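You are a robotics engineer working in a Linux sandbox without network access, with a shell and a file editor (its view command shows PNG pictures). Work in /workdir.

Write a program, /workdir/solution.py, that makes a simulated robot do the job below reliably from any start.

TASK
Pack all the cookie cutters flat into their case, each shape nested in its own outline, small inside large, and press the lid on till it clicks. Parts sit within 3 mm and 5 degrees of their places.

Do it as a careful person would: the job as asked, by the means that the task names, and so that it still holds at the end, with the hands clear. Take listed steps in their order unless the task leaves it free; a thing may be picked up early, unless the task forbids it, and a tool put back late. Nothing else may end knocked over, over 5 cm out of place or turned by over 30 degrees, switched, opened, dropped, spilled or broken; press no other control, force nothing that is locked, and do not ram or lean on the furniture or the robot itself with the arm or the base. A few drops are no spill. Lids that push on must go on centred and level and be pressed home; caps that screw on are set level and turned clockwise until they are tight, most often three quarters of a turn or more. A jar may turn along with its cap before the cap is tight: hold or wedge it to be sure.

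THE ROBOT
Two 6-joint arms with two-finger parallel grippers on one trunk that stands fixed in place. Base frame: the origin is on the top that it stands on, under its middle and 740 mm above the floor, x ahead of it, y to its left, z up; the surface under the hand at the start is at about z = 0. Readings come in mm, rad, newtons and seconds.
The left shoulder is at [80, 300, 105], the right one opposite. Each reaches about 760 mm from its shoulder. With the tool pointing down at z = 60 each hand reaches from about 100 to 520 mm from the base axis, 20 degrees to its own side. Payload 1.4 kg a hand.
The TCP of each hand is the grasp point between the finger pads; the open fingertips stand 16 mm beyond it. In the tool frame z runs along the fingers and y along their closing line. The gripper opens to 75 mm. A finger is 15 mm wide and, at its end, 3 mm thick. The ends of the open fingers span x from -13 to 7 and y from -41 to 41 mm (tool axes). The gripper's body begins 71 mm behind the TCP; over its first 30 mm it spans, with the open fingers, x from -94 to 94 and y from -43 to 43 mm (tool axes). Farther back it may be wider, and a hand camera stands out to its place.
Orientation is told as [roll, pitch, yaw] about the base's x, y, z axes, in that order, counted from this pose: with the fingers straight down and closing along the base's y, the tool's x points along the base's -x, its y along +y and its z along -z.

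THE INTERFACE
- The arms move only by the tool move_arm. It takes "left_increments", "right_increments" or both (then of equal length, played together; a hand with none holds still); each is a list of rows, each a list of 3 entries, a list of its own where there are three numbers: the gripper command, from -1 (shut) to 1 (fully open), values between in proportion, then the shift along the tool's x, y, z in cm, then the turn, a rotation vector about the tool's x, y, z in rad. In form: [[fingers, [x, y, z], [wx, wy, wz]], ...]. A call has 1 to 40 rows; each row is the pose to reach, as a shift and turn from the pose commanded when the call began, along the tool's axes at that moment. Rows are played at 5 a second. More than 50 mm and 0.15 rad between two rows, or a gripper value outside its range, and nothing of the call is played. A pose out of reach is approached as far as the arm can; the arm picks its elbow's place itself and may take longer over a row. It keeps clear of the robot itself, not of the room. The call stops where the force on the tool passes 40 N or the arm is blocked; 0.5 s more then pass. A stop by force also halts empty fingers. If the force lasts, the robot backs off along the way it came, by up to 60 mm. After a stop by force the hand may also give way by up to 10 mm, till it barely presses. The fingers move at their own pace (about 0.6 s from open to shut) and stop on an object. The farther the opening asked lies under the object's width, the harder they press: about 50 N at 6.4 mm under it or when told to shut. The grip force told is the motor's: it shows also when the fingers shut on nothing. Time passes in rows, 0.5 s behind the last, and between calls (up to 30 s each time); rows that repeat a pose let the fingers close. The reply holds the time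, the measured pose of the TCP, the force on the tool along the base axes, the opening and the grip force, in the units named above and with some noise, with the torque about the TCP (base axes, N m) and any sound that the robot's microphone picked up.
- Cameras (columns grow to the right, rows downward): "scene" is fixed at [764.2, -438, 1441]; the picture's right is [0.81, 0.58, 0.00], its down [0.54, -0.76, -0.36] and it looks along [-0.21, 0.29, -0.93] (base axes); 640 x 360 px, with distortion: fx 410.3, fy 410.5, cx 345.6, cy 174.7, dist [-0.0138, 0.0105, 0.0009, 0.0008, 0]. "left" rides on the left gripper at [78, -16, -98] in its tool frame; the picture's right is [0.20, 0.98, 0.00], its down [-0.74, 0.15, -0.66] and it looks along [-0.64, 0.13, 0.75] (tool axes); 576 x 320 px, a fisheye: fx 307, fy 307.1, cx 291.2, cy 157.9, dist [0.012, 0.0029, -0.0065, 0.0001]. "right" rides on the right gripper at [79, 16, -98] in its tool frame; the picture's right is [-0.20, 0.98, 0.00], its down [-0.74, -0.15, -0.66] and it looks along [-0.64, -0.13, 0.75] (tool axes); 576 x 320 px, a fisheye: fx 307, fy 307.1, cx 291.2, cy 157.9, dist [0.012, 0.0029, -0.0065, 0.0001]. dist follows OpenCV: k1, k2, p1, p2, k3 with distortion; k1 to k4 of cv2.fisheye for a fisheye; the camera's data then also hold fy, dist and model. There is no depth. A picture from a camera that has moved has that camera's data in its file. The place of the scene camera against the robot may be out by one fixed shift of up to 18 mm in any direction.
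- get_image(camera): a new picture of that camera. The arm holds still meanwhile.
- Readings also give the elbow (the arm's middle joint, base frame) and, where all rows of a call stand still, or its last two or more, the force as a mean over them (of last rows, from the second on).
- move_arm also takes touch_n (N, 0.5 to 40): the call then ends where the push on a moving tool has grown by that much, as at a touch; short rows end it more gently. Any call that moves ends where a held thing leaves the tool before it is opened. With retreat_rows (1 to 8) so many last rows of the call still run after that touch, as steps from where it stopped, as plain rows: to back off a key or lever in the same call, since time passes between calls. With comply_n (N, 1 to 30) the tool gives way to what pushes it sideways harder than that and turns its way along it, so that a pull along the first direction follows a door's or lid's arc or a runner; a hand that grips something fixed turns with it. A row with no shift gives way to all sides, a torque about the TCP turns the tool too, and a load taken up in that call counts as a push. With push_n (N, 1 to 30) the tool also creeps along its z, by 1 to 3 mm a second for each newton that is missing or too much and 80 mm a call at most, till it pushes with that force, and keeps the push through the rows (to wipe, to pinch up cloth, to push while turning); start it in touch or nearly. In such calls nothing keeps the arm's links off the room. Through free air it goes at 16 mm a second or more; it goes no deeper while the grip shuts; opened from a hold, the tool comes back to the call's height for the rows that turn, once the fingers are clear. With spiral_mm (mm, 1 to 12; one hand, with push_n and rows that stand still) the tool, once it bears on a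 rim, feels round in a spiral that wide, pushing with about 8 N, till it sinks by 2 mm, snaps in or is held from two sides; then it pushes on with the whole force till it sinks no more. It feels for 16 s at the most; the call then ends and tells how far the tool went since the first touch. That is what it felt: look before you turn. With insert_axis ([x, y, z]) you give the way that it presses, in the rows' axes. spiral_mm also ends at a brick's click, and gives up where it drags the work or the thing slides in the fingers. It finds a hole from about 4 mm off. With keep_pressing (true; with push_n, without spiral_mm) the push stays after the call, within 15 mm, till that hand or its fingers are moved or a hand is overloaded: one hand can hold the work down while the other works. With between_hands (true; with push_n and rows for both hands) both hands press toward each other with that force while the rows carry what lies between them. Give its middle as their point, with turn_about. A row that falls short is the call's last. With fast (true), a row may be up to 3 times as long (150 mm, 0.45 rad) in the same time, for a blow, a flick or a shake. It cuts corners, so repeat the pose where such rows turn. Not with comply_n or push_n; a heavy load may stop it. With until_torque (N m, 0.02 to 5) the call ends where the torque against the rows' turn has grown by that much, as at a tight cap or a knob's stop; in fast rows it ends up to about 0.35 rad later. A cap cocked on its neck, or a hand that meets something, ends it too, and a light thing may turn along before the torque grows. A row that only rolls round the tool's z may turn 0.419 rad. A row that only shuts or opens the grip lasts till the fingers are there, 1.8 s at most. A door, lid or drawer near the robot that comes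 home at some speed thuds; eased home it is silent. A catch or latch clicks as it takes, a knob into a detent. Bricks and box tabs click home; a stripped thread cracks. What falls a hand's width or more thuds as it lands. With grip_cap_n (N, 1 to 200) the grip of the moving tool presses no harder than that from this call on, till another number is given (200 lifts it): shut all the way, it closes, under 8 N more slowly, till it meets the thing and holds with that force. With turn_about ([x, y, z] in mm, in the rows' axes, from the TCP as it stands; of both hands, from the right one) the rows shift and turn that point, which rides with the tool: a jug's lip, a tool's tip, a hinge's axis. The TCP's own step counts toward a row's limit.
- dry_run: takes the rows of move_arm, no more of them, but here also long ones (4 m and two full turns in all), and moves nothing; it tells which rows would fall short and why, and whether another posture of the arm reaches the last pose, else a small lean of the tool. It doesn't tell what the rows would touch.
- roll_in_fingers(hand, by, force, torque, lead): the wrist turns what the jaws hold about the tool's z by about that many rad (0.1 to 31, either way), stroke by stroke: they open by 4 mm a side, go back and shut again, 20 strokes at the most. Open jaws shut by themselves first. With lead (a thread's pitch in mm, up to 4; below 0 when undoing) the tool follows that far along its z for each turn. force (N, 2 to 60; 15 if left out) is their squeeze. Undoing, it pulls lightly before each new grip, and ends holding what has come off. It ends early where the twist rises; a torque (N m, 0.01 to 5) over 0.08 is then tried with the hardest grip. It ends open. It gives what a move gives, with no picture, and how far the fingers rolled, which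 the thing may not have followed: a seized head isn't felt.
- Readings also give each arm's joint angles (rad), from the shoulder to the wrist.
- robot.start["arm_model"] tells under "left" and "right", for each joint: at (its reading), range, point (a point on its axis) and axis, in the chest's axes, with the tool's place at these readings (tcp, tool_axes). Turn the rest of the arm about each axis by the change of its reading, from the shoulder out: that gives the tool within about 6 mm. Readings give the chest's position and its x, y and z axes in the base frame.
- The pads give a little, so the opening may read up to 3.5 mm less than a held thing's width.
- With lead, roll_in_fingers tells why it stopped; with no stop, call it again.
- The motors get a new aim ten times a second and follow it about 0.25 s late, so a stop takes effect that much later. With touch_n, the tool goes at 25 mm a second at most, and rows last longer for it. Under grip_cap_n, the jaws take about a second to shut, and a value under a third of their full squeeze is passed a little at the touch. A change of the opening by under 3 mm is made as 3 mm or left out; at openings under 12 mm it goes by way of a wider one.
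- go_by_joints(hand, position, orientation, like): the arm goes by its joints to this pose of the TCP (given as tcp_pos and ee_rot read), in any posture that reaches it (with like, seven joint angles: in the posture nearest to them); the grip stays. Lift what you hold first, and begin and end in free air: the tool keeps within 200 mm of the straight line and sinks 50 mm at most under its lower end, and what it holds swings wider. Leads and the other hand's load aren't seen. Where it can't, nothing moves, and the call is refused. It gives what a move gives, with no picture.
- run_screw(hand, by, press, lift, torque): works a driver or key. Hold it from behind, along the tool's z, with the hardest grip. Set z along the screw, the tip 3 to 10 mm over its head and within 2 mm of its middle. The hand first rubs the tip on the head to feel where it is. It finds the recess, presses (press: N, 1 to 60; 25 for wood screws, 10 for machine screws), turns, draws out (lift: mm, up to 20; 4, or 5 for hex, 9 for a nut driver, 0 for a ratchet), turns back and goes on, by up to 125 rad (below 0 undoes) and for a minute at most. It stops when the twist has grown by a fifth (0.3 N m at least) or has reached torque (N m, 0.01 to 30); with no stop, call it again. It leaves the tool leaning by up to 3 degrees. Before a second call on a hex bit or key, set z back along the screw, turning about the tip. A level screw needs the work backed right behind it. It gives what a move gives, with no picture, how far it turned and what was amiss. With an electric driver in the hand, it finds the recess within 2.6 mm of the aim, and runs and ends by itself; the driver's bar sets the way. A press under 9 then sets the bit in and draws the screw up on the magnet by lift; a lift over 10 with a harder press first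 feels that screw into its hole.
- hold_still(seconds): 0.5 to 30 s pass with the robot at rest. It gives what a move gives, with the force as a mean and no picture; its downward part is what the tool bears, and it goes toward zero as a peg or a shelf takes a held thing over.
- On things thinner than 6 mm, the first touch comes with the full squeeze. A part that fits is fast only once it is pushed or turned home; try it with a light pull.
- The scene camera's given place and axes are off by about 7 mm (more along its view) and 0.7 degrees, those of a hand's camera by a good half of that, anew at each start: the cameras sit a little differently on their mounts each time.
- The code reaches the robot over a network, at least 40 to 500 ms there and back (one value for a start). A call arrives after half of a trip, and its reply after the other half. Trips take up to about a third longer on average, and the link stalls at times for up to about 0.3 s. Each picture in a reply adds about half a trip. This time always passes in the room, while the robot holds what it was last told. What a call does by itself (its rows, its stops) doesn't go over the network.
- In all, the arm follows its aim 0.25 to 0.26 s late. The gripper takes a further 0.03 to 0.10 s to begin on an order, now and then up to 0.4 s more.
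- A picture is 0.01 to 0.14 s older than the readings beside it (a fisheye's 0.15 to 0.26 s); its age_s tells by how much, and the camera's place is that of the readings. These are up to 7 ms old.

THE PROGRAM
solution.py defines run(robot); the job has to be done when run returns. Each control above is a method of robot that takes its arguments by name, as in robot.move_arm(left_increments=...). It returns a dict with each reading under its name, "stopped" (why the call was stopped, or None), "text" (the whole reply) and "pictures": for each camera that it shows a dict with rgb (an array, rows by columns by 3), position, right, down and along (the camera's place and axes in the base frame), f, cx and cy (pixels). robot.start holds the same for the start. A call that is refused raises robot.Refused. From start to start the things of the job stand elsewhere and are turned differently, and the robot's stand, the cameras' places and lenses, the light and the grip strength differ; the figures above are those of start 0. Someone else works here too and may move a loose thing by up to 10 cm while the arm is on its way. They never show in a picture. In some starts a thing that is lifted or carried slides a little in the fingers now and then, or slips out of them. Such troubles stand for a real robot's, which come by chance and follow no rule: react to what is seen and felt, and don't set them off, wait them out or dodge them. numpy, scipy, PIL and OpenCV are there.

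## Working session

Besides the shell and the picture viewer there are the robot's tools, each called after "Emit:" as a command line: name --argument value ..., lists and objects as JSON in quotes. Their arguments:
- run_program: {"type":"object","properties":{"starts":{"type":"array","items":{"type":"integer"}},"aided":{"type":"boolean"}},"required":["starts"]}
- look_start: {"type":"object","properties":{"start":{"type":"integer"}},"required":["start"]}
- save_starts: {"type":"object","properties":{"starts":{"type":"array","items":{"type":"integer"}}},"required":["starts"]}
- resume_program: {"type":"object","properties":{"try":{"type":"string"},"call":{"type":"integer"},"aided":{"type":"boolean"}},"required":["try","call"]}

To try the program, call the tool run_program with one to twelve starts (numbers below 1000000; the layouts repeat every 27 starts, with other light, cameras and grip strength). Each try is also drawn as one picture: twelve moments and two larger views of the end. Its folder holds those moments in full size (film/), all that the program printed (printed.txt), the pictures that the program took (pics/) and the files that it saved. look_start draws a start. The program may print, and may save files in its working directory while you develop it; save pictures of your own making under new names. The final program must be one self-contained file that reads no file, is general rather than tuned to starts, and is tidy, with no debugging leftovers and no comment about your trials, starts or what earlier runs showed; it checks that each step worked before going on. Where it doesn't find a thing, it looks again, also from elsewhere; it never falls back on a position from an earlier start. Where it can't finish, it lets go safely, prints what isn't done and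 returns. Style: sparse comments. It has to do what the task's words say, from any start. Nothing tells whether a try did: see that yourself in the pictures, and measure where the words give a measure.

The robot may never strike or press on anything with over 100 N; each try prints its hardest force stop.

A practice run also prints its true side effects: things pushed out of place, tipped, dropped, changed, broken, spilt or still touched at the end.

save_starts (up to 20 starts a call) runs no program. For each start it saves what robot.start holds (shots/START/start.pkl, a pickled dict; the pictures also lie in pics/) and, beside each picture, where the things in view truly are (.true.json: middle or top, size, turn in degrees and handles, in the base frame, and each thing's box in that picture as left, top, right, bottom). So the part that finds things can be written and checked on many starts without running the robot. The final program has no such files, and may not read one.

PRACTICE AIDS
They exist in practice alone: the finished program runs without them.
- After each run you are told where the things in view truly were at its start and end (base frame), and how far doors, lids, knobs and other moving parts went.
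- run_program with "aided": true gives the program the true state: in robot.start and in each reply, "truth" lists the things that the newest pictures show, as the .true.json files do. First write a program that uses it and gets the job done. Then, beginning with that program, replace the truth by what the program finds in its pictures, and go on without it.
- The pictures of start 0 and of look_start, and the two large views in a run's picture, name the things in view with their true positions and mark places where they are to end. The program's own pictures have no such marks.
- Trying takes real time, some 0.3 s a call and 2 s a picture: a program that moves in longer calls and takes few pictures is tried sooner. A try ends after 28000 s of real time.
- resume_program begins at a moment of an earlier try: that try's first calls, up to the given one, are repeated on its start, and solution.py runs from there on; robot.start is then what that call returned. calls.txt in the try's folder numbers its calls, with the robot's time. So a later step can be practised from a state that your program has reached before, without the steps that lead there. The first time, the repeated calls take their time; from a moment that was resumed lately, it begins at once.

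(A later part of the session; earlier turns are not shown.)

View /tmp/a.png

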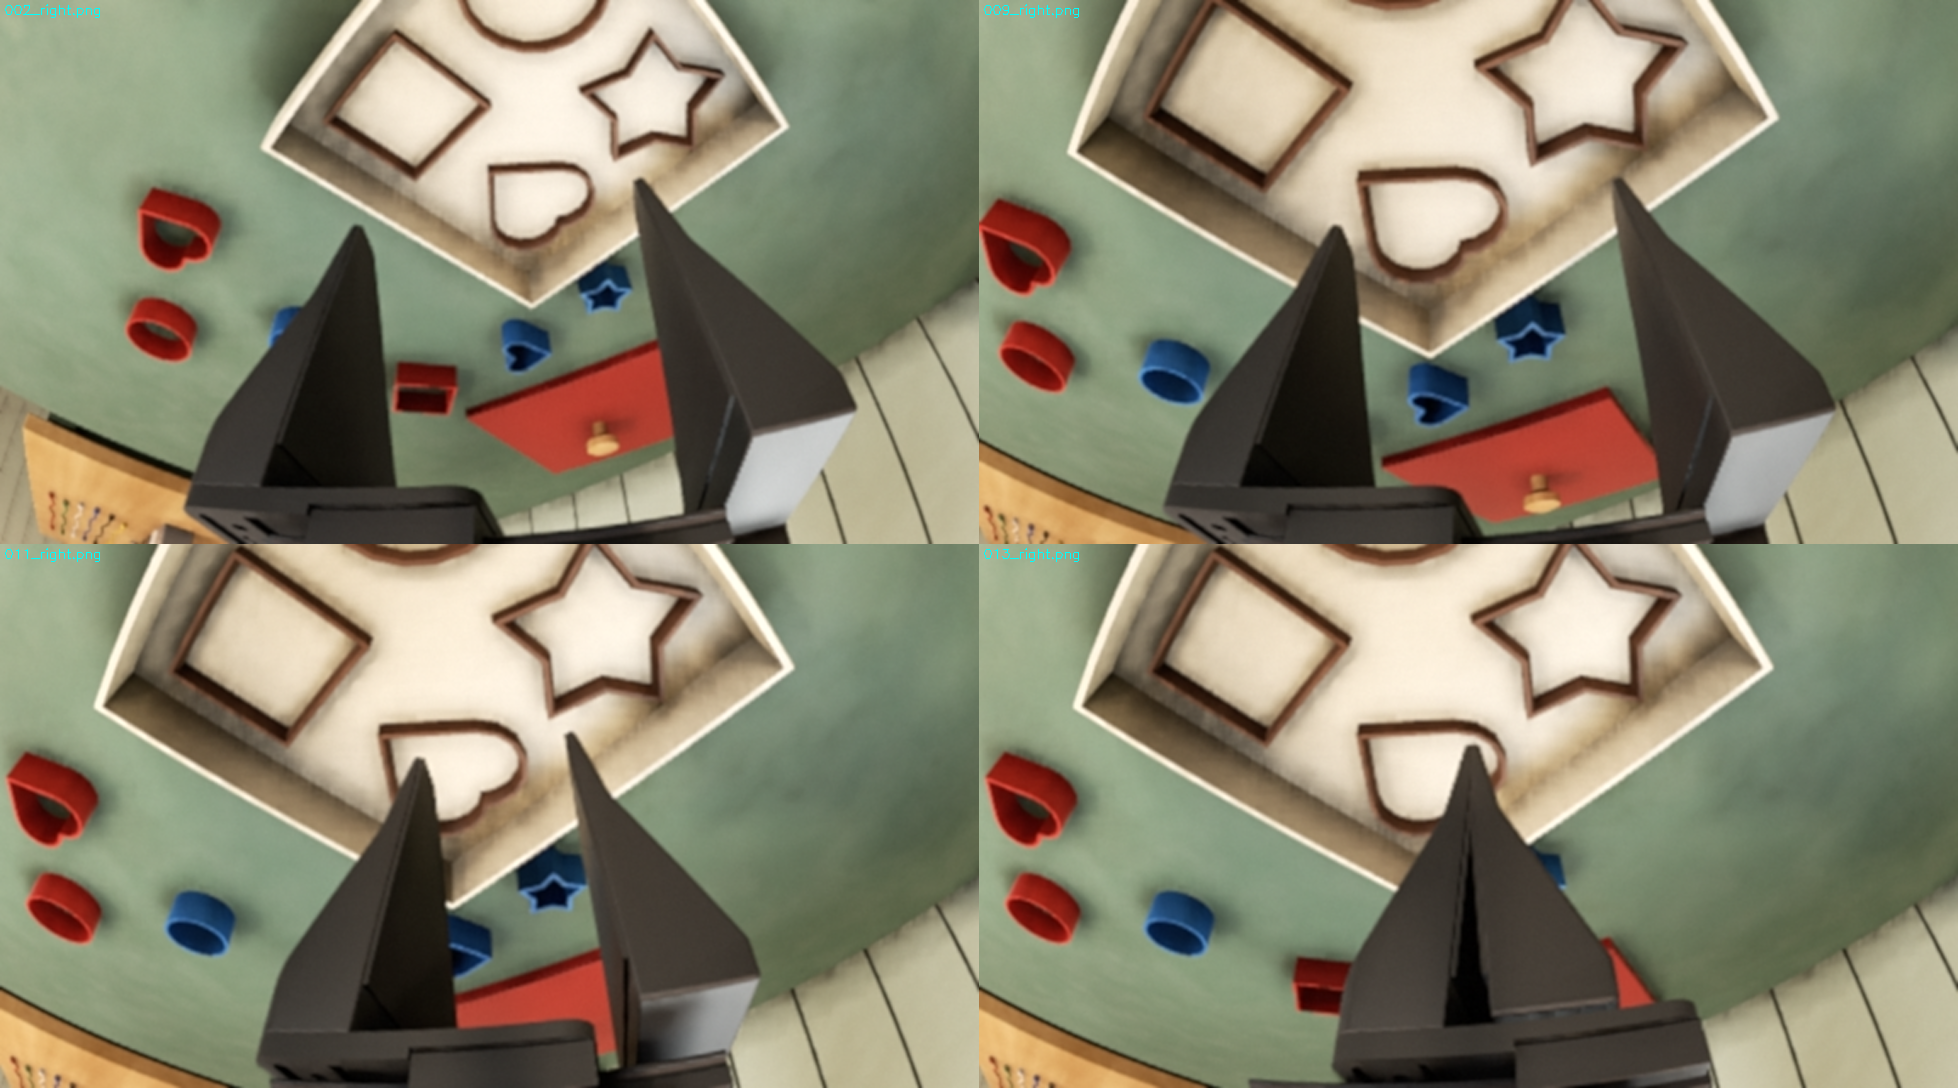

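```bash
cd /workdir; cat > dev/lib0.py <<'E'
import numpy as np, pickle
from scipy.spatial.transform import Rotation as Rot
R0=np.diag([-1.,1,-1])
def rv(v): return Rot.from_rotvec(v).as_matrix()
def lg(R): return Rot.from_matrix(R).as_rotvec()
def eul(e): return Rot.from_euler('xyz',e).as_matrix()@R0
def to_eul(R): return Rot.from_matrix(R@R0).as_euler('xyz')
def pose(r,h): return np.array(r[h+'_tcp_pos'],float), eul(r[h+'_ee_rot'])
J=[0,1,3,4,5,6]
class Kin:
    def __init__(s,start,h):
        m=start['arm_model'][h]; c=np.array(start['chest position'])
        s.q0=np.array(m['at'])[J]; s.rng=np.array(m['range'])[J]
        s.pt=np.array(m['point'])[J]+c; s.ax=np.array(m['axis'],float)[J]; s.ax/=np.linalg.norm(s.ax,axis=1)[:,None]
        s.p0=np.array(m['tcp'])+c; s.R0=Rot.from_matrix(np.array(m['tool_axes']).T).as_matrix()
    def fk(s,q,jac=False):
        R=np.eye(3);t=np.zeros(3);A=[];P=[]
        for i in range(6):
            A.append(R@s.ax[i]);P.append(R@s.pt[i]+t)
            Ri=rv(s.ax[i]*(q[i]-s.q0[i])); t=t+R@(s.pt[i]-Ri@s.pt[i]); R=R@Ri
        p=R@s.p0+t; R=R@s.R0
        if jac:
            A=np.array(A);P=np.array(P)
            return p,R,np.vstack([np.cross(A,p-P).T,A.T])
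        return p,R
    def ik(s,p,R,q):
        q=np.array(q,float)
        for _ in range(40):
            a,B,Jm=s.fk(q,True); e=np.r_[p-a,200*lg(R@B.T)]; Jm[3:]*=200
            if np.abs(e).max()<1e-3: break
            d=np.linalg.solve(Jm.T@Jm+4*np.eye(6),Jm.T@e); d*=min(1,0.3/np.abs(d).max()); q=q+d
        return q
class Arm:
    def __init__(s,robot,h,log):
        s.robot=robot;s.h=h;s.log=log;s.k=Kin(robot.start,h);s.g=1.
        s.p,s.R=pose(robot.start,h); s.r=robot.start
    def rec(s,r,tag):
        s.r=r
        s.log.append(dict(tag=tag,h=s.h,cp=s.p.copy(),cR=s.R.copy(),g=s.g,**{k:v for k,v in r.items() if k not in('pictures',)}))
        return r
    def q(s): return np.array(s.r[s.h+'_joint angles'])[J]
    def jump(s,p,R,tag='jump'):
        r=s.robot.go_by_joints(hand=s.h,position=list(map(float,p)),orientation=list(map(float,to_eul(R))))
        s.p=np.array(p,float);s.R=R.copy(); return s.rec(r,tag)
    def rows(s,poses,tag='',g=None,**kw):
        if g is not None: s.g=g
        rows=[[s.g,(s.R.T@(p-s.p)/10).tolist(),lg(s.R.T@R).tolist()] for p,R in poses]
        r=s.robot.move_arm(**{s.h+'_increments':rows},**kw)
        s.p,s.R=np.array(poses[-1][0],float),poses[-1][1].copy(); return s.rec(r,tag)
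    def move(s,p,R=None,tag='',step=25,astep=0.1,hold=0,**kw):
        R=s.R if R is None else R; p=np.array(p,float)
        w=lg(s.R.T@R); n=int(max(1,np.ceil(np.linalg.norm(p-s.p)/step),np.ceil(np.linalg.norm(w)/astep)))
        return s.rows([(s.p+(p-s.p)*i/n,s.R@rv(w*i/n)) for i in range(1,n+1)]+[(p,R)]*hold,tag,**kw)
    def still(s,t,tag='still'): return s.rec(s.robot.hold_still(seconds=t),tag)
    def look(s,tag='pic',cam=None):
        r=s.robot.get_image(camera=cam or s.h); pic=r['pictures'][cam or s.h]
        s.log.append(dict(tag=tag,h=s.h,cam=cam or s.h,pic=pic,truth=r.get('truth'),last={k:v for k,v in s.r.items() if k not in('pictures','truth')})); return pic
E
cat > solution.py <<'E'
import sys; sys.path.insert(0,'/workdir/dev')
from lib0 import *
def run(robot):
    log=[]; a=Arm(robot,'right',log)
    a.jump([400,-230,100],eul([0,0,0.2]))
    for i in range(4): a.still(0.5)
    a.still(3)
    for ax in range(3):
        for d in [1]*8+[-1]*16+[1]*8:
            a.move(a.p+np.eye(3)[ax]*d,tag='s%d'%ax)
        a.still(1);a.still(1)
    for d in [20,-20,-20,20]:
        a.move(a.p+[d,0,0],tag='big')
        for i in range(3): a.move(a.p,tag='same')
    for d in [20,-20,-20,20]:
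        a.move(a.p+[0,0,d],tag='bigz',hold=5)
        for i in range(2): a.still(1)
    pickle.dump((robot.start,log),open('log.pkl','wb'))
E
cat > dev/showlog.py <<'E'
import sys; sys.path.insert(0,'/workdir/dev')
from lib0 import *
np.set_printoptions(precision=1,suppress=True,linewidth=200,floatmode='fixed',sign=' ')
st,log=pickle.load(open(sys.argv[1]+'/log.pkl','rb'))
K={h:Kin(st,h) for h in('left','right')}
for e in log:
    if 'pic' in e: continue
    h=e['h'];k=K[h];q=np.array(e[h+'_joint angles'])[J];p,R=pose(e,h)
    qm=k.ik(p,R,q); qc=k.ik(e['cp'],e['cR'],q)
    print('%-6s%6.1f'%(e['tag'],e['time_s']),e['cp'],'err',p-e['cp'],'dq',((qm-qc)*1000).round().astype(int),'q',(q*1000).round().astype(int),e['stopped'] or '')
E
```

```text
(no output)
```

Emit:
run_program --starts '[0]'

```text
start 0: the program ran to its end; ended at 136 s after 136 calls; force stops 0; side effects: none; picture: runs/005_start0/film.png
truly, at the start (base frame, mm): large star cutter middle [208.0, 167.0, 11.0], turned 174.0 degrees; medium star cutter middle [325.0, -356.0, 11.0], turned -27.0 degrees; small star cutter middle [585.0, -144.0, 11.0], turned -52.0 degrees; large heart cutter middle [501.0, -429.0, 11.0], turned -73.0 degrees; medium heart cutter middle [331.0, -25.0, 11.0], turned 37.0 degrees; small heart cutter middle [649.0, -197.0, 11.0], turned -175.0 degrees; large round cutter middle [610.0, -498.0, 11.0], turned -43.0 degrees; medium round cutter middle [231.0, -176.0, 11.0], turned -63.0 degrees; small round cutter middle [622.0, -373.0, 11.0], turned -83.0 degrees; tiny round cutter middle [184.0, -65.0, 11.0], turned -57.0 degrees; large square cutter middle [708.0, -286.0, 11.0], turned -104.0 degrees; medium square cutter middle [106.0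, -161.0, 11.0], turned -46.0 degrees; small square cutter middle [299.0, -119.0, 11.0], turned 46.0 degrees; cutter case lid middle [805.0, -118.0, 21.0], turned 120.0 degrees; cookie cutter case middle [438.0, -198.0, 18.0], turned -45.0 degrees
truly, at the end (base frame, mm): large star cutter middle [208.0, 167.0, 11.0], turned 174.0 degrees; medium star cutter middle [325.0, -356.0, 11.0], turned -27.0 degrees; small star cutter middle [585.0, -144.0, 11.0], turned -52.0 degrees; large heart cutter middle [501.0, -429.0, 11.0], turned -73.0 degrees; medium heart cutter middle [331.0, -25.0, 11.0], turned 37.0 degrees; small heart cutter middle [649.0, -197.0, 11.0], turned -175.0 degrees; large round cutter middle [610.0, -498.0, 11.0], turned -43.0 degrees; medium round cutter middle [231.0, -176.0, 11.0], turned -63.0 degrees; small round cutter middle [622.0, -373.0, 11.0], turned -83.0 degrees; tiny round cutter middle [184.0, -65.0, 11.0], turned -57.0 degrees; large square cutter middle [708.0, -286.0, 11.0], turned -104.0 degrees; medium square cutter middle [106.0, -161.0, 11.0], turned -46.0 degrees; small square cutter middle [299.0, -119.0, 11.0], turned 46.0 degrees; cutter case lid middle [805.0, -118.0, 21.0], turned 120.0 degrees; cookie cutter case middle [438.0, -198.0, 18.0], turned -45.0 degrees
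```

```bash
cd /workdir; python3 dev/showlog.py runs/005_start0 | awk 'NR<45 || NR>74' | cut -c1-125
```

```text
jump     0.9 [ 400.0 -230.0  100.0] err [-3.1  2.4  8.5] dq [  4 -18  -9  20  -9   3] q [  208   450  1335  1349  1562     7]
still    2.1 [ 400.0 -230.0  100.0] err [-1.0  3.1  7.9] dq [  5 -15 -11  12  -9   4] q [  208   452  1335  1340  1562     7]
still    3.2 [ 400.0 -230.0  100.0] err [-1.0  3.0  7.8] dq [  4 -16 -11  12  -9   3] q [  208   452  1335  1340  1562     7]
still    4.4 [ 400.0 -230.0  100.0] err [-1.0  3.0  7.8] dq [  4 -16 -11  12  -9   3] q [  208   452  1335  1340  1562     7]
still    5.5 [ 400.0 -230.0  100.0] err [-1.0  2.9  7.7] dq [  4 -14 -13  14  -9   3] q [  206   452  1335  1340  1562     5]
still    9.2 [ 400.0 -230.0  100.0] err [-1.1  2.7  7.4] dq [  4 -14 -11  13  -9   3] q [  206   452  1337  1340  1562     5]
s0      10.0 [ 401.0 -230.0  100.0] err [-2.1  2.5  6.4] dq [  4 -18  -1   8  -9   3] q [  206   456  1335  1340  1564     7]
s0      10.9 [ 402.0 -230.0  100.0] err [-2.9  2.5  4.8] dq [  5 -13  -1  10  -7   4] q [  206   461  1335  1342  1564     5]
s0      11.7 [ 403.0 -230.0  100.0] err [-3.7  2.3  3.3] dq [  5 -13   7   7  -7   6] q [  204   466  1333  1342  1564     5]
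s0      12.6 [ 404.0 -230.0  100.0] err [-4.6  2.2  3.1] dq [  5 -15  11   7  -7   6] q [  204   466  1333  1342  1564     5]
s0      13.5 [ 405.0 -230.0  100.0] err [-5.0  2.1  2.7] dq [  5 -17  15   4  -7   6] q [  204   471  1330  1342  1564     5]
s0      14.4 [ 406.0 -230.0  100.0] err [-5.0  2.4  1.1] dq [  5 -16  20  -1  -7   6] q [  204   478  1325  1342  1564     5]
s0      15.2 [ 407.0 -230.0  100.0] err [-5.0  2.5  2.2] dq [  6 -17  17   2  -7   7] q [  204   478  1321  1344  1564     5]
s0      16.1 [ 408.0 -230.0  100.0] err [-5.5  2.5  2.3] dq [  6 -21  22  -1  -7   7] q [  204   480  1318  1344  1564     5]
s0      16.9 [ 407.0 -230.0  100.0] err [-4.4  2.4  2.4] dq [  5 -16  15   1  -7   6] q [  204   480  1318  1344  1564     5]
s0      17.8 [ 406.0 -230.0  100.0] err [-3.4  2.4  2.4] dq [  5 -12   9   3  -7   6] q [  204   480  1318  1344  1564     5]
s0      18.6 [ 405.0 -230.0  100.0] err [-2.4  2.4  2.4] dq [  4 -10   5   3  -7   5] q [  204   480  1318  1342  1564     5]
s0      19.5 [ 404.0 -230.0  100.0] err [-1.4  2.4  2.4] dq [ 4 -6 -1  5 -7  5] q [  204   480  1318  1342  1564     5] 
s0      20.4 [ 403.0 -230.0  100.0] err [-0.5  2.4  2.3] dq [ 3 -2 -6  6 -7  4] q [  204   480  1319  1342  1564     5] 
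s0      21.2 [ 402.0 -230.0  100.0] err [ 0.4  2.5  2.3] dq [  3   2 -12   8  -7   4] q [  204   478  1319  1342  1564     5]
s0      22.1 [ 401.0 -230.0  100.0] err [ 1.2  2.4  2.1] dq [  2   7 -19  12  -7   3] q [  204   478  1321  1340  1564     5]
s0      22.9 [ 400.0 -230.0  100.0] err [-0.4  1.8 -0.7] dq [  1  10 -10  10  -7   4] q [  204   478  1333  1340  1564     5]
s0      23.8 [ 399.0 -230.0  100.0] err [-0.4  1.7 -1.4] dq [  1  14 -13  13  -7   2] q [  204   478  1339  1340  1564     5]
s0      24.6 [ 398.0 -230.0  100.0] err [-0.1  1.6 -2.6] dq [  1  17 -12  11  -7   2] q [  204   476  1344  1337  1564     5]
s0      25.5 [ 397.0 -230.0  100.0] err [ 0.0  1.7 -3.6] dq [  1  21 -13  11  -7   2] q [  204   476  1349  1335  1564     5]
s0      26.3 [ 396.0 -230.0  100.0] err [ 0.9  1.8 -3.6] dq [  1  25 -18  13  -7   2] q [  206   476  1349  1335  1564     5]
s0      27.1 [ 395.0 -230.0  100.0] err [ 0.5  1.2 -4.7] dq [  0  28 -17  14  -7   1] q [  204   476  1356  1335  1564     5]
s0      28.0 [ 394.0 -230.0  100.0] err [ 1.0  1.3 -4.6] dq [  0  30 -21  15  -7   1] q [  206   473  1360  1333  1564     5]
s0      28.9 [ 393.0 -230.0  100.0] err [ 1.5  1.1 -4.4] dq [ -1  31 -24  17  -7   0] q [  206   469  1363  1333  1564     5]
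s0      29.7 [ 392.0 -230.0  100.0] err [ 1.8  1.0 -4.2] dq [ -2  33 -26  18  -7  -1] q [  206   468  1367  1332  1564     5]
s0      30.5 [ 393.0 -230.0  100.0] err [ 0.6  1.0 -4.2] dq [ -1  28 -19  15  -7   0] q [  206   468  1367  1332  1564     5]
s0      31.4 [ 394.0 -230.0  100.0] err [-0.3  0.7 -4.2] dq [ -1  24 -14  14  -7   0] q [  204   468  1367  1332  1564     5]
s0      32.2 [ 395.0 -230.0  100.0] err [-1.3  0.8 -4.1] dq [ 0 20 -8 12 -7  1] q [  204   468  1367  1332  1564     5] 
s0      33.1 [ 396.0 -230.0  100.0] err [-2.2  0.6 -4.1] dq [-1 16 -3 11 -7  0] q [  204   468  1367  1333  1564     5] 
s0      33.9 [ 397.0 -230.0  100.0] err [-3.1  0.7 -4.0] dq [ 0 12  2  9 -7  1] q [  204   468  1365  1333  1564     5] 
s0      34.8 [ 398.0 -230.0  100.0] err [-4.1  0.7 -4.0] dq [ 1  8  8  7 -7  2] q [  204   468  1365  1333  1564     5] 
s0      35.6 [ 399.0 -230.0  100.0] err [-5.0  0.9 -3.9] dq [ 2  5 13  6 -7  3] q [  206   468  1365  1333  1564     5] 
s0      36.5 [ 400.0 -230.0  100.0] err [-5.5  0.9 -3.7] dq [ 2  0 18  3 -7  3] q [  204   469  1361  1333  1564     5] 
still   38.1 [ 400.0 -230.0  100.0] err [-5.3  0.9 -3.6] dq [ 2  1 16  4 -7  3] q [  204   469  1361  1333  1564     5] 
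still   39.8 [ 400.0 -230.0  100.0] err [-5.2  0.9 -3.5] dq [ 2  1 17  4 -7  3] q [  204   469  1360  1333  1564     5] 
s1      40.6 [ 400.0 -229.0  100.0] err [-4.2  0.4 -2.5] dq [ 0  1 11  5 -7  1] q [  206   469  1356  1333  1564     7] 
s1      41.5 [ 400.0 -228.0  100.0] err [-4.2 -0.1 -2.4] dq [-1  1 12  6 -7 -2] q [  208   469  1356  1333  1564     7] 
s1      42.4 [ 400.0 -227.0  100.0] err [-4.0 -0.4 -2.3] dq [-2  1 10  6 -7 -4] q [  208   469  1356  1333  1564     7] 
s1      43.4 [ 400.0 -226.0  100.0] err [-3.0 -1.2 -1.3] dq [-4 -1  9  4 -7 -6] q [  208   469  1349  1335  1564     7] 
s2      71.7 [ 400.0 -230.0  101.0] err [-1.3 -1.0 -1.7] dq [-4  1  7 -1 -7 -7] q [ 199  469 1347 1333 1564   -3] 
s2      72.5 [ 400.0 -230.0  102.0] err [-1.3 -1.0 -2.6] dq [-4  3  8 -2 -7 -7] q [ 199  469 1346 1335 1564   -3] 
s2      73.4 [ 400.0 -230.0  103.0] err [-1.3 -1.1 -3.6] dq [-5  1 14 -8 -7 -8] q [ 199  469 1346 1333 1564   -3] 
s2      74.3 [ 400.0 -230.0  104.0] err [-1.4 -1.1 -4.5] dq [ -5   0  19 -12  -7  -8] q [ 199  469 1346 1335 1564   -3] 
s2      75.1 [ 400.0 -230.0  105.0] err [-1.5 -1.3 -4.2] dq [-5  2 16 -8 -7 -6] q [ 197  469 1342 1339 1564   -3] 
s2      75.9 [ 400.0 -230.0  106.0] err [-1.5 -1.3 -4.9] dq [ -5   2  19 -11  -7  -6] q [ 197  469 1339 1342 1564   -3] 
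s2      76.8 [ 400.0 -230.0  107.0] err [-1.2 -1.0 -4.3] dq [ -5   1  17 -11  -7  -8] q [ 199  469 1333 1347 1564   -3] 
s2      77.6 [ 400.0 -230.0  108.0] err [-0.4 -0.9 -3.4] dq [-5  3 10 -7 -7 -7] q [ 199  469 1325 1353 1564   -3] 
s2      78.5 [ 400.0 -230.0  107.0] err [-0.4 -0.8 -2.3] dq [-5  4  5 -2 -7 -7] q [ 199  469 1325 1353 1564   -3] 
s2      79.3 [ 400.0 -230.0  106.0] err [-0.4 -0.7 -1.3] dq [-4  2  3 -1 -7 -6] q [ 199  469 1325 1351 1564   -3] 
s2      80.2 [ 400.0 -230.0  105.0] err [-0.3 -0.7 -0.3] dq [-4  2 -1  3 -7 -6] q [ 199  469 1325 1351 1564   -3] 
s2      81.0 [ 400.0 -230.0  104.0] err [-0.3 -0.6  0.6] dq [-4  2 -5  7 -7 -6] q [ 199  469 1325 1351 1564   -3] 
s2      81.9 [ 400.0 -230.0  103.0] err [-0.3 -0.6  1.6] dq [-4  2 -9 11 -7 -6] q [ 199  469 1325 1351 1564   -3] 
s2      82.8 [ 400.0 -230.0  102.0] err [-0.3 -0.6  2.5] dq [ -4   2 -13  14  -7  -6] q [ 199  469 1325 1351 1564   -3] 
s2      83.6 [ 400.0 -230.0  101.0] err [ 0.7 -0.4  3.1] dq [ -4   3 -16  14  -7  -6] q [ 199  469 1326 1346 1564   -3] 
s2      84.5 [ 400.0 -230.0  100.0] err [ 0.6 -0.1  2.6] dq [ -3   0 -11   9  -7  -5] q [ 199  469 1332 1340 1564   -3] 
s2      85.3 [ 400.0 -230.0   99.0] err [ 0.7 -0.1  3.3] dq [ -3   1 -15  12  -7  -5] q [ 199  469 1333 1339 1564   -3] 
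s2      86.1 [ 400.0 -230.0   98.0] err [ 0.4 -0.4  3.6] dq [ -4   1 -16  15  -7  -6] q [ 199  469 1337 1337 1564   -3] 
s2      87.0 [ 400.0 -230.0   97.0] err [ 0.5 -0.4  3.4] dq [ -4   2 -16  14  -7  -6] q [ 199  469 1340 1332 1564   -3] 
s2      87.8 [ 400.0 -230.0   96.0] err [ 0.7 -0.3  4.3] dq [ -4   0 -18  16  -7  -6] q [ 199  469 1340 1330 1564   -3] 
s2      88.7 [ 400.0 -230.0   95.0] err [ 0.3 -0.2  4.1] dq [ -3   1 -17  17  -7  -5] q [ 199  469 1346 1326 1564   -3] 
s2      89.5 [ 400.0 -230.0   94.0] err [ 1.1 -0.4  4.9] dq [ -3   2 -23  19  -5  -5] q [ 199  469 1347 1323 1566   -3] 
s2      90.4 [ 400.0 -230.0   93.0] err [ 0.7 -0.5  4.4] dq [ -4   2 -21  18  -5  -6] q [ 199  469 1353 1319 1566   -3] 
s2      91.2 [ 400.0 -230.0   92.0] err [-0.3 -0.8  2.8] dq [ -4   2 -13  15  -5  -6] q [ 199  468 1365 1311 1566   -3] 
s2      92.1 [ 400.0 -230.0   93.0] err [ 0.1 -0.6  1.7] dq [-3  2 -9  9 -5 -5] q [ 199  469 1365 1309 1566   -3] 
s2      92.9 [ 400.0 -230.0   94.0] err [ 0.0 -0.5  0.7] dq [-3  2 -5  5 -5 -5] q [ 199  469 1365 1309 1566   -3] 
s2      93.8 [ 400.0 -230.0   95.0] err [ 0.0 -0.5 -0.2] dq [-3  2 -1  2 -5 -5] q [ 199  469 1365 1311 1566   -3] 
s2      94.6 [ 400.0 -230.0   96.0] err [-0.1 -0.5 -1.1] dq [-3  1  3 -2 -5 -5] q [ 199  469 1365 1311 1566   -3] 
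s2      95.5 [ 400.0 -230.0   97.0] err [ 0.0 -0.5 -2.1] dq [-3  2  6 -6 -5 -5] q [ 199  469 1363 1311 1566   -3] 
s2      96.3 [ 400.0 -230.0   98.0] err [-0.4 -0.6 -3.0] dq [-3  2 10 -8 -5 -5] q [ 199  469 1363 1312 1566   -3] 
s2      97.1 [ 400.0 -230.0   99.0] err [-1.0 -0.3 -3.7] dq [-2  3 12 -8 -5 -5] q [ 201  469 1363 1316 1566   -3] 
s2      98.0 [ 400.0 -230.0  100.0] err [-1.3 -0.4 -4.6] dq [-2  4 14 -9 -5 -5] q [ 201  469 1363 1318 1566   -3] 
still   99.7 [ 400.0 -230.0  100.0] err [-1.2 -0.4 -4.5] dq [ -2   2  16 -11  -5  -5] q [ 201  469 1363 1318 1566   -3] 
still  101.3 [ 400.0 -230.0  100.0] err [-1.1 -0.3 -4.4] dq [ -2   3  15 -10  -5  -5] q [ 201  469 1361 1318 1566   -2] 
big    102.2 [ 420.0 -230.0  100.0] err [-0.2  1.9  1.2] dq [  2 -14  15 -15  -5   3] q [ 195  539 1230 1358 1566   -3] 
same   103.1 [ 420.0 -230.0  100.0] err [-1.5  1.9  2.3] dq [  3 -14  11  -6  -5   4] q [ 195  539 1225 1367 1566   -3] 
same   104.0 [ 420.0 -230.0  100.0] err [-1.5  1.8  2.4] dq [  3 -14  11  -6  -5   4] q [ 195  539 1225 1367 1566   -3] 
same   104.8 [ 420.0 -230.0  100.0] err [-1.4  1.8  2.4] dq [  3 -14  10  -6  -5   4] q [ 195  539 1225 1367 1566   -3] 
big    105.7 [ 400.0 -230.0  100.0] err [-1.8 -0.5 -7.4] dq [ -2  31 -10  17  -5  -5] q [ 201  497 1337 1346 1566   -2] 
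same   106.5 [ 400.0 -230.0  100.0] err [-0.1 -0.2 -5.0] dq [-2 21 -7  7 -5 -5] q [ 201  489 1337 1337 1566   -2] 
same   107.4 [ 400.0 -230.0  100.0] err [-0.1 -0.2 -5.0] dq [ -2  23 -10  10  -5  -4] q [ 201  489 1337 1337 1566   -2] 
same   108.2 [ 400.0 -230.0  100.0] err [-0.2 -0.2 -5.0] dq [-2 23 -9 10 -5 -4] q [ 201  489 1339 1337 1566   -2] 
big    109.1 [ 380.0 -230.0  100.0] err [-1.9 -1.9 -3.6] dq [ -6  19  -7  16  -5 -10] q [  208   405  1454  1311  1566     3]
same   109.9 [ 380.0 -230.0  100.0] err [-0.2 -1.2 -3.9] dq [-5 17 -5  7 -6 -8] q [  208   405  1454  1302  1566     5] 
same   110.8 [ 380.0 -230.0  100.0] err [-0.2 -1.2 -3.9] dq [-5 17 -5  7 -6 -8] q [  208   405  1456  1302  1566     5] 
same   111.6 [ 380.0 -230.0  100.0] err [-0.3 -1.2 -3.9] dq [-5 19 -7  9 -6 -8] q [  208   405  1456  1302  1566     5] 
big    112.7 [ 400.0 -230.0  100.0] err [-2.6  1.0  1.8] dq [  2 -24  26 -16  -5   3] q [  204   443  1370  1314  1566     5]
same   113.5 [ 400.0 -230.0  100.0] err [-2.5  1.1  1.5] dq [  2 -21  22 -13  -5   3] q [  204   445  1370  1316  1566     5]
same   114.4 [ 400.0 -230.0  100.0] err [-2.5  1.1  1.5] dq [  2 -21  22 -13  -5   3] q [  204   445  1368  1316  1566     5]
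same   115.2 [ 400.0 -230.0  100.0] err [-2.4  1.1  1.6] dq [  2 -22  24 -15  -5   3] q [  204   447  1368  1316  1566     5]
bigz   117.1 [ 400.0 -230.0  120.0] err [-1.3  1.2  1.2] dq [  1 -18  19 -14  -5   2] q [  204   454  1279  1396  1566     5]
still  118.8 [ 400.0 -230.0  120.0] err [-1.2  1.2  1.3] dq [  1 -17  18 -14  -5   2] q [  204   454  1279  1396  1566     5]
still  120.4 [ 400.0 -230.0  120.0] err [-1.1  1.2  1.3] dq [  1 -17  17 -14  -5   2] q [  204   454  1279  1396  1566     5]
bigz   122.2 [ 400.0 -230.0  100.0] err [-0.5  1.7  6.4] dq [  2 -14  -8   8  -5   3] q [  204   454  1337  1339  1566     5]
still  123.9 [ 400.0 -230.0  100.0] err [-0.5  1.6  6.2] dq [  2 -12  -9  10  -5   3] q [  204   454  1339  1339  1566     5]
still  125.5 [ 400.0 -230.0  100.0] err [-0.6  1.6  6.1] dq [  2 -12  -8   9  -5   3] q [  204   456  1339  1339  1566     5]
bigz   127.4 [ 400.0 -230.0   80.0] err [-0.1  1.5  6.6] dq [  2 -14  -8   9  -5   3] q [  204   456  1414  1260  1566     5]
still  129.0 [ 400.0 -230.0   80.0] err [-0.2  1.5  6.5] dq [  2 -14  -7   8  -5   3] q [  204   456  1414  1260  1566     5]
still  130.7 [ 400.0 -230.0   80.0] err [-0.3  1.4  6.3] dq [  1 -15  -5   7  -5   2] q [  204   456  1414  1260  1566     5]
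bigz   132.5 [ 400.0 -230.0  100.0] err [-1.6  1.0 -1.4] dq [  1  -9  18 -12  -5   2] q [  202   457  1365  1314  1566     5]
still  134.2 [ 400.0 -230.0  100.0] err [-1.5  1.0 -1.3] dq [  1  -8  17 -12  -5   2] q [  202   457  1365  1314  1566     5]
still  135.8 [ 400.0 -230.0  100.0] err [-1.4  1.0 -1.3] dq [  1 -10  19 -14  -5   2] q [  202   457  1365  1316  1566     5]
```

```bash
cd /workdir; cat >> dev/lib0.py <<'E'
def jmove(a,q1,tag='jm',hold=1,**kw):
    k=a.k; q0=k.ik(a.p,a.R,a.q()); n=1
    while True:
        P=[k.fk(q0+(q1-q0)*i/n) for i in range(n+1)]
        if all(np.linalg.norm(P[i+1][0]-P[i][0])<40 and np.linalg.norm(lg(P[i][1].T@P[i+1][1]))<0.13 for i in range(n)): break
        n+=1
    P=P[1:]+[P[-1]]*hold
    for i in range(0,len(P),40): r=a.rows(P[i:i+40],tag,**kw)
    return r
def down(a,xy,z,rel,tilt=0):
    b=a.k.pt[0][:2]; az=np.arctan2(xy[1]-b[1],xy[0]-b[0])
    R=rv([0,0,az])@rv([0,-tilt,0])@rv([0,0,rel])@R0
    sg=1 if a.h=='right' else -1
    q=a.k.ik(np.r_[xy[:2],z],R,[sg*az,0.6,1.2,1.2,1.57,sg*-rel])
    p,R2=a.k.fk(q)
    ok=np.linalg.norm(p-np.r_[xy[:2],z])<0.5 and np.all(q>a.k.rng[:,0]+.02) and np.all(q<a.k.rng[:,1]-.02)
    return q if ok else None
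E
cat > solution.py <<'E'
import sys; sys.path.insert(0,'/workdir/dev')
from lib0 import *
def run(robot):
    log=[]; a=Arm(robot,'right',log)
    T={t['name']:t for t in robot.start['truth']}
    a.jump(a.p+[0,0,10],a.R)
    b=np.array([60,-300.])
    items=sorted(T.values(),key=lambda t:np.arctan2(t['centre'][1]+300,t['centre'][0]-60))
    try:
      for t in items:
        c=np.array(t['centre'][:2]); r=np.linalg.norm(c-b); az=np.arctan2(*(c-b)[::-1])
        if 'lid' in t['name'] and c[0]<0: continue
        if r<200 or r>620 or c[1]>100: continue
        views=[(-1.5,25),(0,25),(1.5,25)]
        z=68
        if t['name']=='cookie cutter case': views=[(-1.9,20),(-1,60),(0,20),(0,90),(1,60),(1.9,20)]; z=100
        if 'lid' in t['name']: views=[(-1.5,25),(0,25),(0,100),(1.5,60)]; z=85
        for rel,d in views:
            xy=c-d*np.array([np.cos(az+rel),np.sin(az+rel)])
            for tilt in (0,0.15,0.3,0.45,0.6):
                q=down(a,xy,z,rel,tilt)
                if q is not None: break
            if q is None: continue
            jmove(a,q,hold=2)
            a.look(t['name'])
        if t['name']=='cookie cutter case':
            for dx,dy in ((50,0),(0,50),(-50,0),(0,-50)):
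              for rel in (-1.5,0,1.5):
                q=down(a,c+[dx,dy],68,rel)
                if q is not None: jmove(a,q,hold=2); a.look(t['name'])
    finally:
        pickle.dump((robot.start,log),open('log.pkl','wb'))
E
```

```text
(no output)
```

Emit:
run_program --starts '[24,1]' --aided true

```text
start 24: the program ran to its end; ended at 252 s after 109 calls; force stops 0; side effects: none; picture: runs/006_start24/film.png
truly, at the start (base frame, mm): large star cutter middle [621.0, -307.0, 11.0], turned -180.0 degrees; medium star cutter middle [135.0, -499.0, 11.0], turned 20.0 degrees; small star cutter middle [235.0, -124.0, 11.0], turned 144.0 degrees; large heart cutter middle [426.0, -193.0, 11.0], turned -104.0 degrees; medium heart cutter middle [525.0, -469.0, 11.0], turned 101.0 degrees; small heart cutter middle [344.0, 29.0, 11.0], turned -8.0 degrees; large round cutter middle [152.0, -48.0, 11.0], turned -153.0 degrees; medium round cutter middle [449.0, -357.0, 11.0], turned -75.0 degrees; small round cutter middle [33.0, -461.0, 11.0], turned -99.0 degrees; tiny round cutter middle [443.0, -564.0, 11.0], turned -22.0 degrees; large square cutter middle [332.0, -78.0, 11.0], turned -125.0 degrees; medium square cutter middle [419.0, -650.0, 11.0], turned 94.0 degrees; small square cutter middle [428.0, -482.0, 11.0], turned -41.0 degrees; cutter case lid middle [-115.0, -159.0, 21.0], turned 165.0 degrees; cookie cutter case middle [269.0, -297.0, 18.0], turned 135.0 degrees
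truly, at the end (base frame, mm): large star cutter middle [621.0, -307.0, 11.0], turned -180.0 degrees; medium star cutter middle [135.0, -499.0, 11.0], turned 20.0 degrees; small star cutter middle [235.0, -124.0, 11.0], turned 144.0 degrees; large heart cutter middle [426.0, -193.0, 11.0], turned -104.0 degrees; medium heart cutter middle [525.0, -469.0, 11.0], turned 101.0 degrees; small heart cutter middle [344.0, 29.0, 11.0], turned -8.0 degrees; large round cutter middle [152.0, -48.0, 11.0], turned -153.0 degrees; medium round cutter middle [449.0, -357.0, 11.0], turned -75.0 degrees; tiny round cutter middle [443.0, -564.0, 11.0], turned -22.0 degrees; large square cutter middle [332.0, -78.0, 11.0], turned -125.0 degrees; medium square cutter middle [419.0, -650.0, 11.0], turned 94.0 degrees; small square cutter middle [428.0, -482.0, 11.0], turned -41.0 degrees; cutter case lid middle [-115.0, -159.0, 21.0], turned 165.0 degrees; cookie cutter case middle [269.0, -297.0, 18.0], turned 135.0 degrees

start 1: the program ran to its end; ended at 235 s after 99 calls; force stops 0; side effects: none; picture: runs/006_start1/film.png
truly, at the start (base frame, mm): large star cutter middle [333.0, 143.0, 11.0], turned -175.0 degrees; medium star cutter middle [150.0, -246.0, 11.0], turned 8.0 degrees; small star cutter middle [125.0, -415.0, 11.0], turned -58.0 degrees; large heart cutter middle [268.0, -680.0, 11.0], turned 15.0 degrees; medium heart cutter middle [624.0, -148.0, 11.0], turned -97.0 degrees; small heart cutter middle [341.0, -460.0, 11.0], turned -67.0 degrees; large round cutter middle [188.0, -510.0, 11.0], turned -88.0 degrees; medium round cutter middle [461.0, -118.0, 11.0], turned -171.0 degrees; small round cutter middle [283.0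, -583.0, 11.0], turned 151.0 degrees; tiny round cutter middle [118.0, -170.0, 11.0], turned 55.0 degrees; large square cutter middle [404.0, -645.0, 11.0], turned 8.0 degrees; medium square cutter middle [271.0, -39.0, 11.0], turned 57.0 degrees; small square cutter middle [399.0, 60.0, 11.0], turned 58.0 degrees; cutter case lid middle [590.0, -389.0, 21.0], turned 24.0 degrees; cookie cutter case middle [320.0, -300.0, 18.0], turned -90.0 degrees
truly, at the end (base frame, mm): large star cutter middle [333.0, 143.0, 11.0], turned -175.0 degrees; medium star cutter middle [150.0, -246.0, 11.0], turned 8.0 degrees; small star cutter middle [125.0, -415.0, 11.0], turned -58.0 degrees; large heart cutter middle [268.0, -680.0, 11.0], turned 15.0 degrees; medium heart cutter middle [624.0, -148.0, 11.0], turned -97.0 degrees; small heart cutter middle [277.0, -469.0, 11.0], turned -66.0 degrees; large round cutter middle [188.0, -510.0, 11.0], turned -88.0 degrees; medium round cutter middle [461.0, -118.0, 11.0], turned -171.0 degrees; small round cutter middle [283.0, -583.0, 11.0], turned 151.0 degrees; tiny round cutter middle [118.0, -170.0, 11.0], turned 55.0 degrees; large square cutter middle [404.0, -645.0, 11.0], turned 8.0 degrees; medium square cutter middle [271.0, -39.0, 11.0], turned 57.0 degrees; small square cutter middle [399.0, 60.0, 11.0], turned 58.0 degrees; cutter case lid middle [590.0, -389.0, 21.0], turned 24.0 degrees; cookie cutter case middle [320.0, -300.0, 18.0], turned -90.0 degrees
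```

```bash
cd /workdir; ls runs; ls runs/*start24/pics | wc -l
```

```text
003_start7
004_start0
005_start0
006_start1
006_start24
114
```

```bash
cd /workdir; python3 - <<'E'
import pickle,cv2,numpy as np
for run in ('006_start24','006_start1'):
    st,log=pickle.load(open(f'runs/{run}/log.pkl','rb'))
    P=[e for e in log if 'pic' in e]
    print([(i,e['tag'][:12]) for i,e in enumerate(P) if i==0 or P[i-1]['tag']!=e['tag']])
    if run=='006_start1':
        sel=[]; 
        for n in ('large heart','medium square','medium round','cutter case lid','cookie','large round'):
            L=[e for e in P if e['tag'].startswith(n)]; sel.append(L[min(1,len(L)-1)])
        ims=[cv2.resize(e['pic']['rgb'][:,:,::-1],None,fx=1.6,fy=1.6,interpolation=cv2.INTER_CUBIC) for e in sel]
        cv2.imwrite('/tmp/a.png',np.vstack([np.hstack(ims[i:i+2]) for i in (0,2,4)]))
E
```

```text
[(0, 'medium star '), (3, 'medium squar'), (6, 'tiny round c'), (9, 'small square'), (12, 'medium heart'), (15, 'medium round'), (18, 'large star c'), (21, 'cookie cutte'), (39, 'large heart '), (42, 'large square'), (45, 'small star c'), (48, 'small heart '), (51, 'large round ')]
[(0, 'large heart '), (3, 'large round '), (6, 'small round '), (9, 'large square'), (12, 'small heart '), (15, 'cutter case '), (19, 'cookie cutte'), (37, 'medium heart'), (40, 'medium round'), (43, 'small square'), (46, 'medium squar')]
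```

View /tmp/a.png

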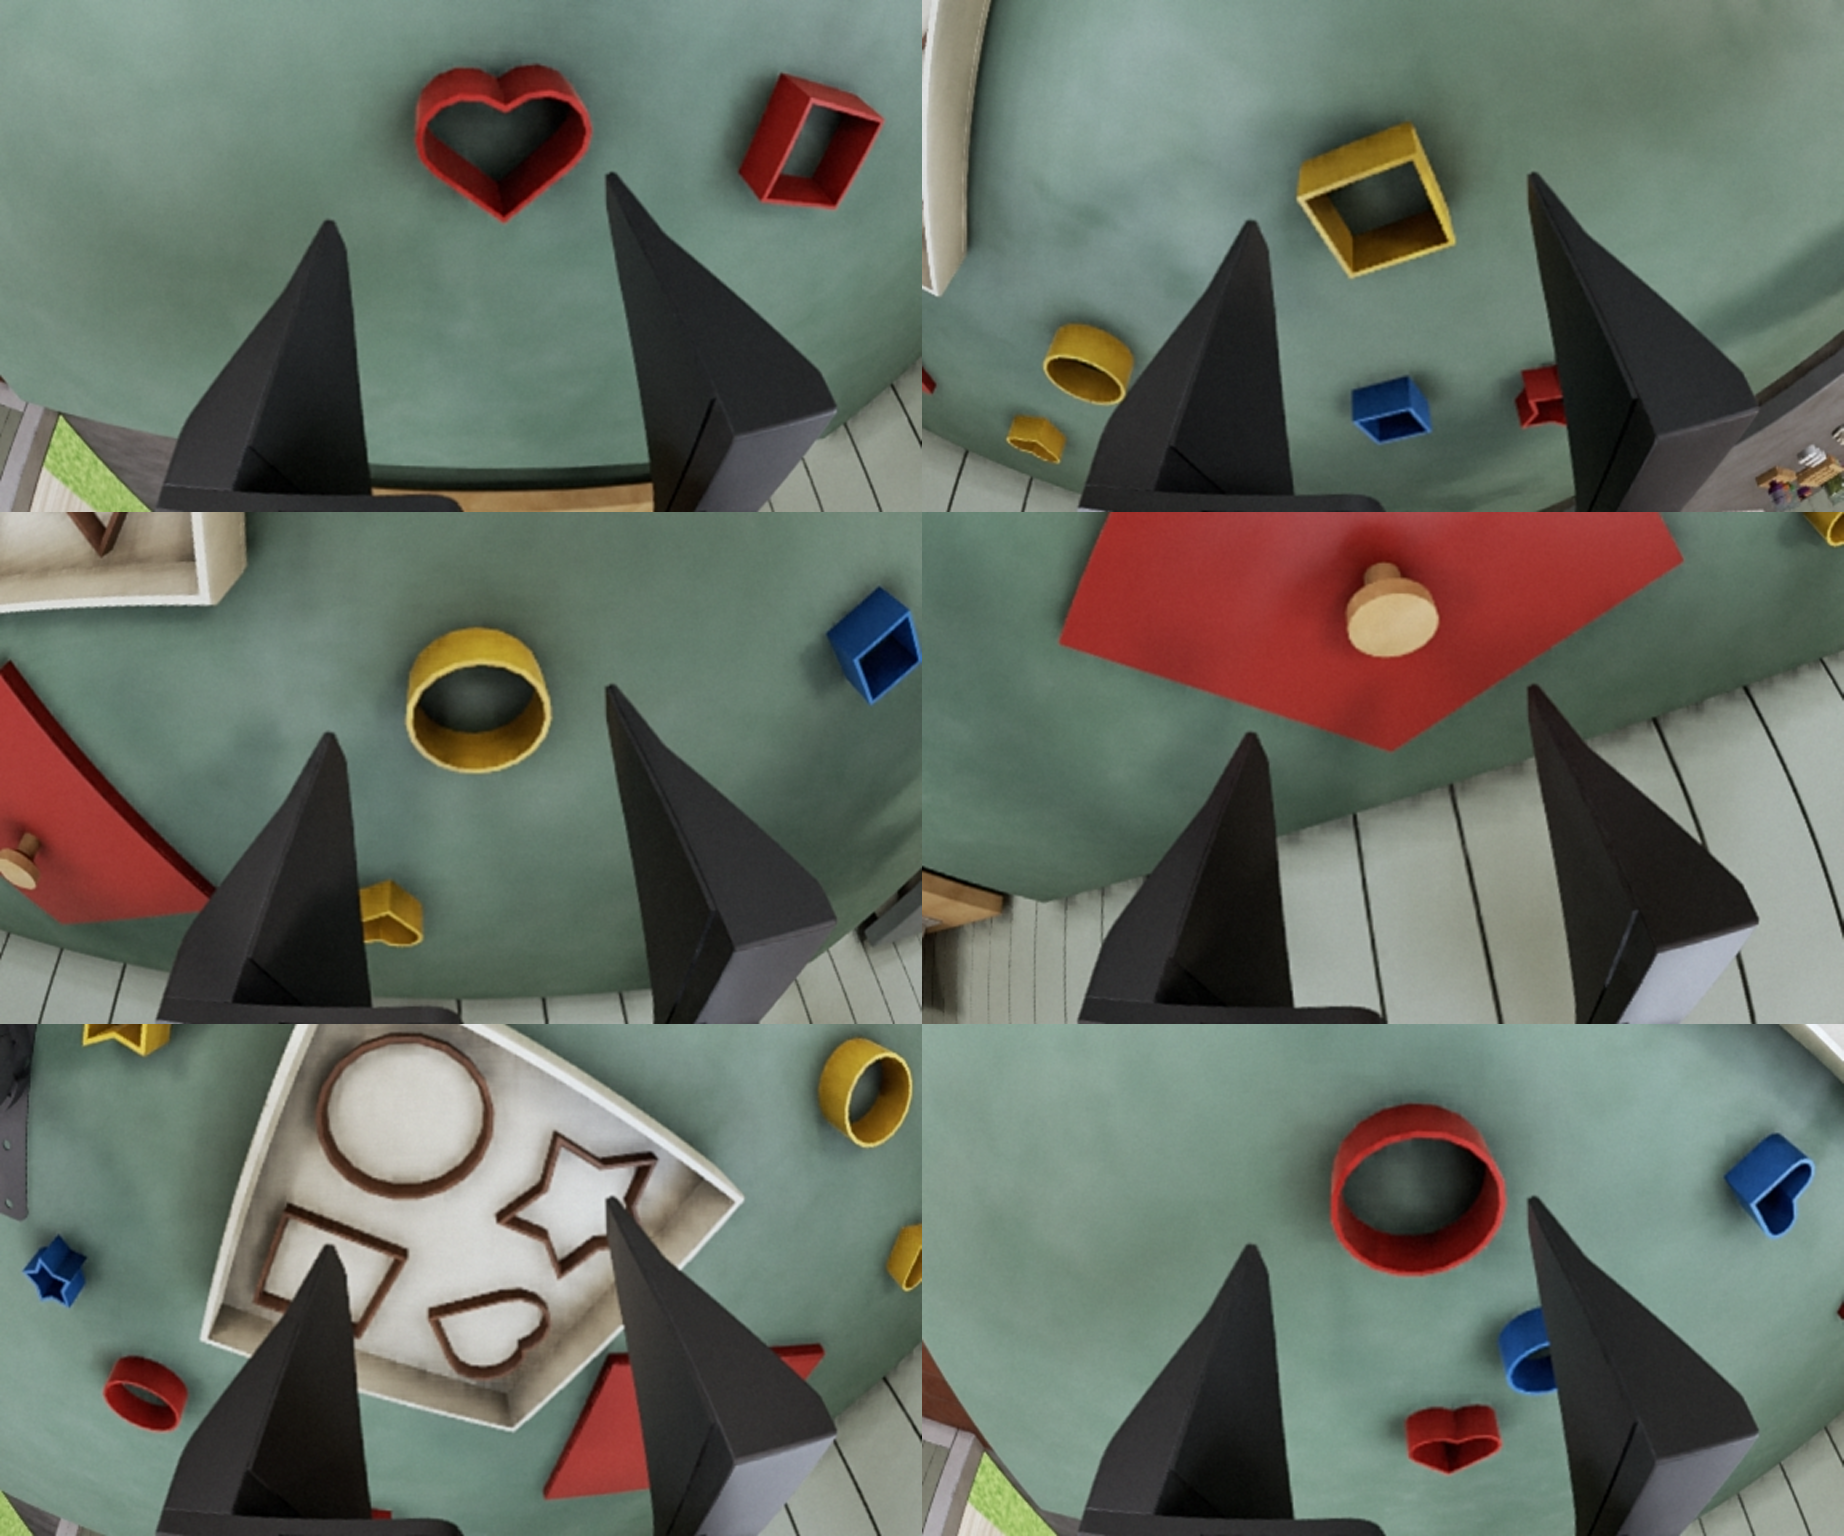

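```bash
cd /workdir; cat > dev/vis0.py <<'E'
import numpy as np, cv2, pickle
from lib0 import rv, lg
class Cam:
    def __init__(s,pic):
        s.img=pic['rgb']; s.f=np.array([pic['f'],pic.get('fy',pic['f'])]); s.c=np.array([pic['cx'],pic['cy']])
        s.k=np.array(pic.get('dist',[0]*5),float); s.fish=pic.get('model')=='fisheye'
        u,_,vt=np.linalg.svd(np.array([pic['right'],pic['down'],pic['along']]).T); s.R=u@vt; s.p=np.array(pic['position'],float)
    def pix(s,X):
        k=s.k
        if s.fish:
            r=np.hypot(X[...,0],X[...,1])+1e-9; t=np.arctan2(r,X[...,2]); t2=np.minimum(t*t,2.)
            d=t*(1+t2*(k[0]+t2*(k[1]+t2*(k[2]+t2*k[3]))))
            return X[...,:2]*(d/r)[...,None]*s.f+s.c
        x,y=X[...,0]/X[...,2],X[...,1]/X[...,2]; r2=x*x+y*y; g=1+r2*(k[0]+r2*(k[1]+r2*k[4]))
        return np.stack([x*g+2*k[2]*x*y+k[3]*(r2+2*x*x),y*g+k[2]*(r2+2*y*y)+2*k[3]*x*y],-1)*s.f+s.c
    def proj(s,X): return s.pix((X-s.p)@s.R)
def rz(a): return rv([0,0,a])
def sample(img,uv):
    return cv2.remap(img,uv[...,0].astype(np.float32),uv[...,1].astype(np.float32),cv2.INTER_LINEAR)
def pics(run):
    st,log=pickle.load(open(f'/workdir/runs/{run}/log.pkl','rb'))
    return st,[e for e in log if 'pic' in e]
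E
cat > /tmp/r.py <<'E'
import sys; sys.path.insert(0,'/workdir/dev')
from vis0 import *
out=[]
for run,idx in (('006_start1',(19,20,22)),('006_start24',(21,22,26))):
    st,P=pics(run); t=[x for x in st['truth'] if x['name']=='cookie cutter case'][0]
    for i in idx:
        c=Cam(P[i]['pic']); g=np.arange(-120,120,0.4); x,y=np.meshgrid(g,-g)
        X=np.stack([x,y,x*0+6],-1)@rz(np.radians(t['yaw'])).T+[*t['centre'][:2],0]
        im=sample(c.img[:,:,::-1].copy(),c.proj(X))
        for v in (-96,-45,0,45,96):
            k=int((v+120)/.4); im[k,:]=(255,0,0); im[:,k]=(255,0,0)
        out.append(im)
cv2.imwrite('/tmp/a.png',np.vstack([np.hstack(out[:3]),np.hstack(out[3:])]))
E
python3 /tmp/r.py
```

```text
(no output)
```

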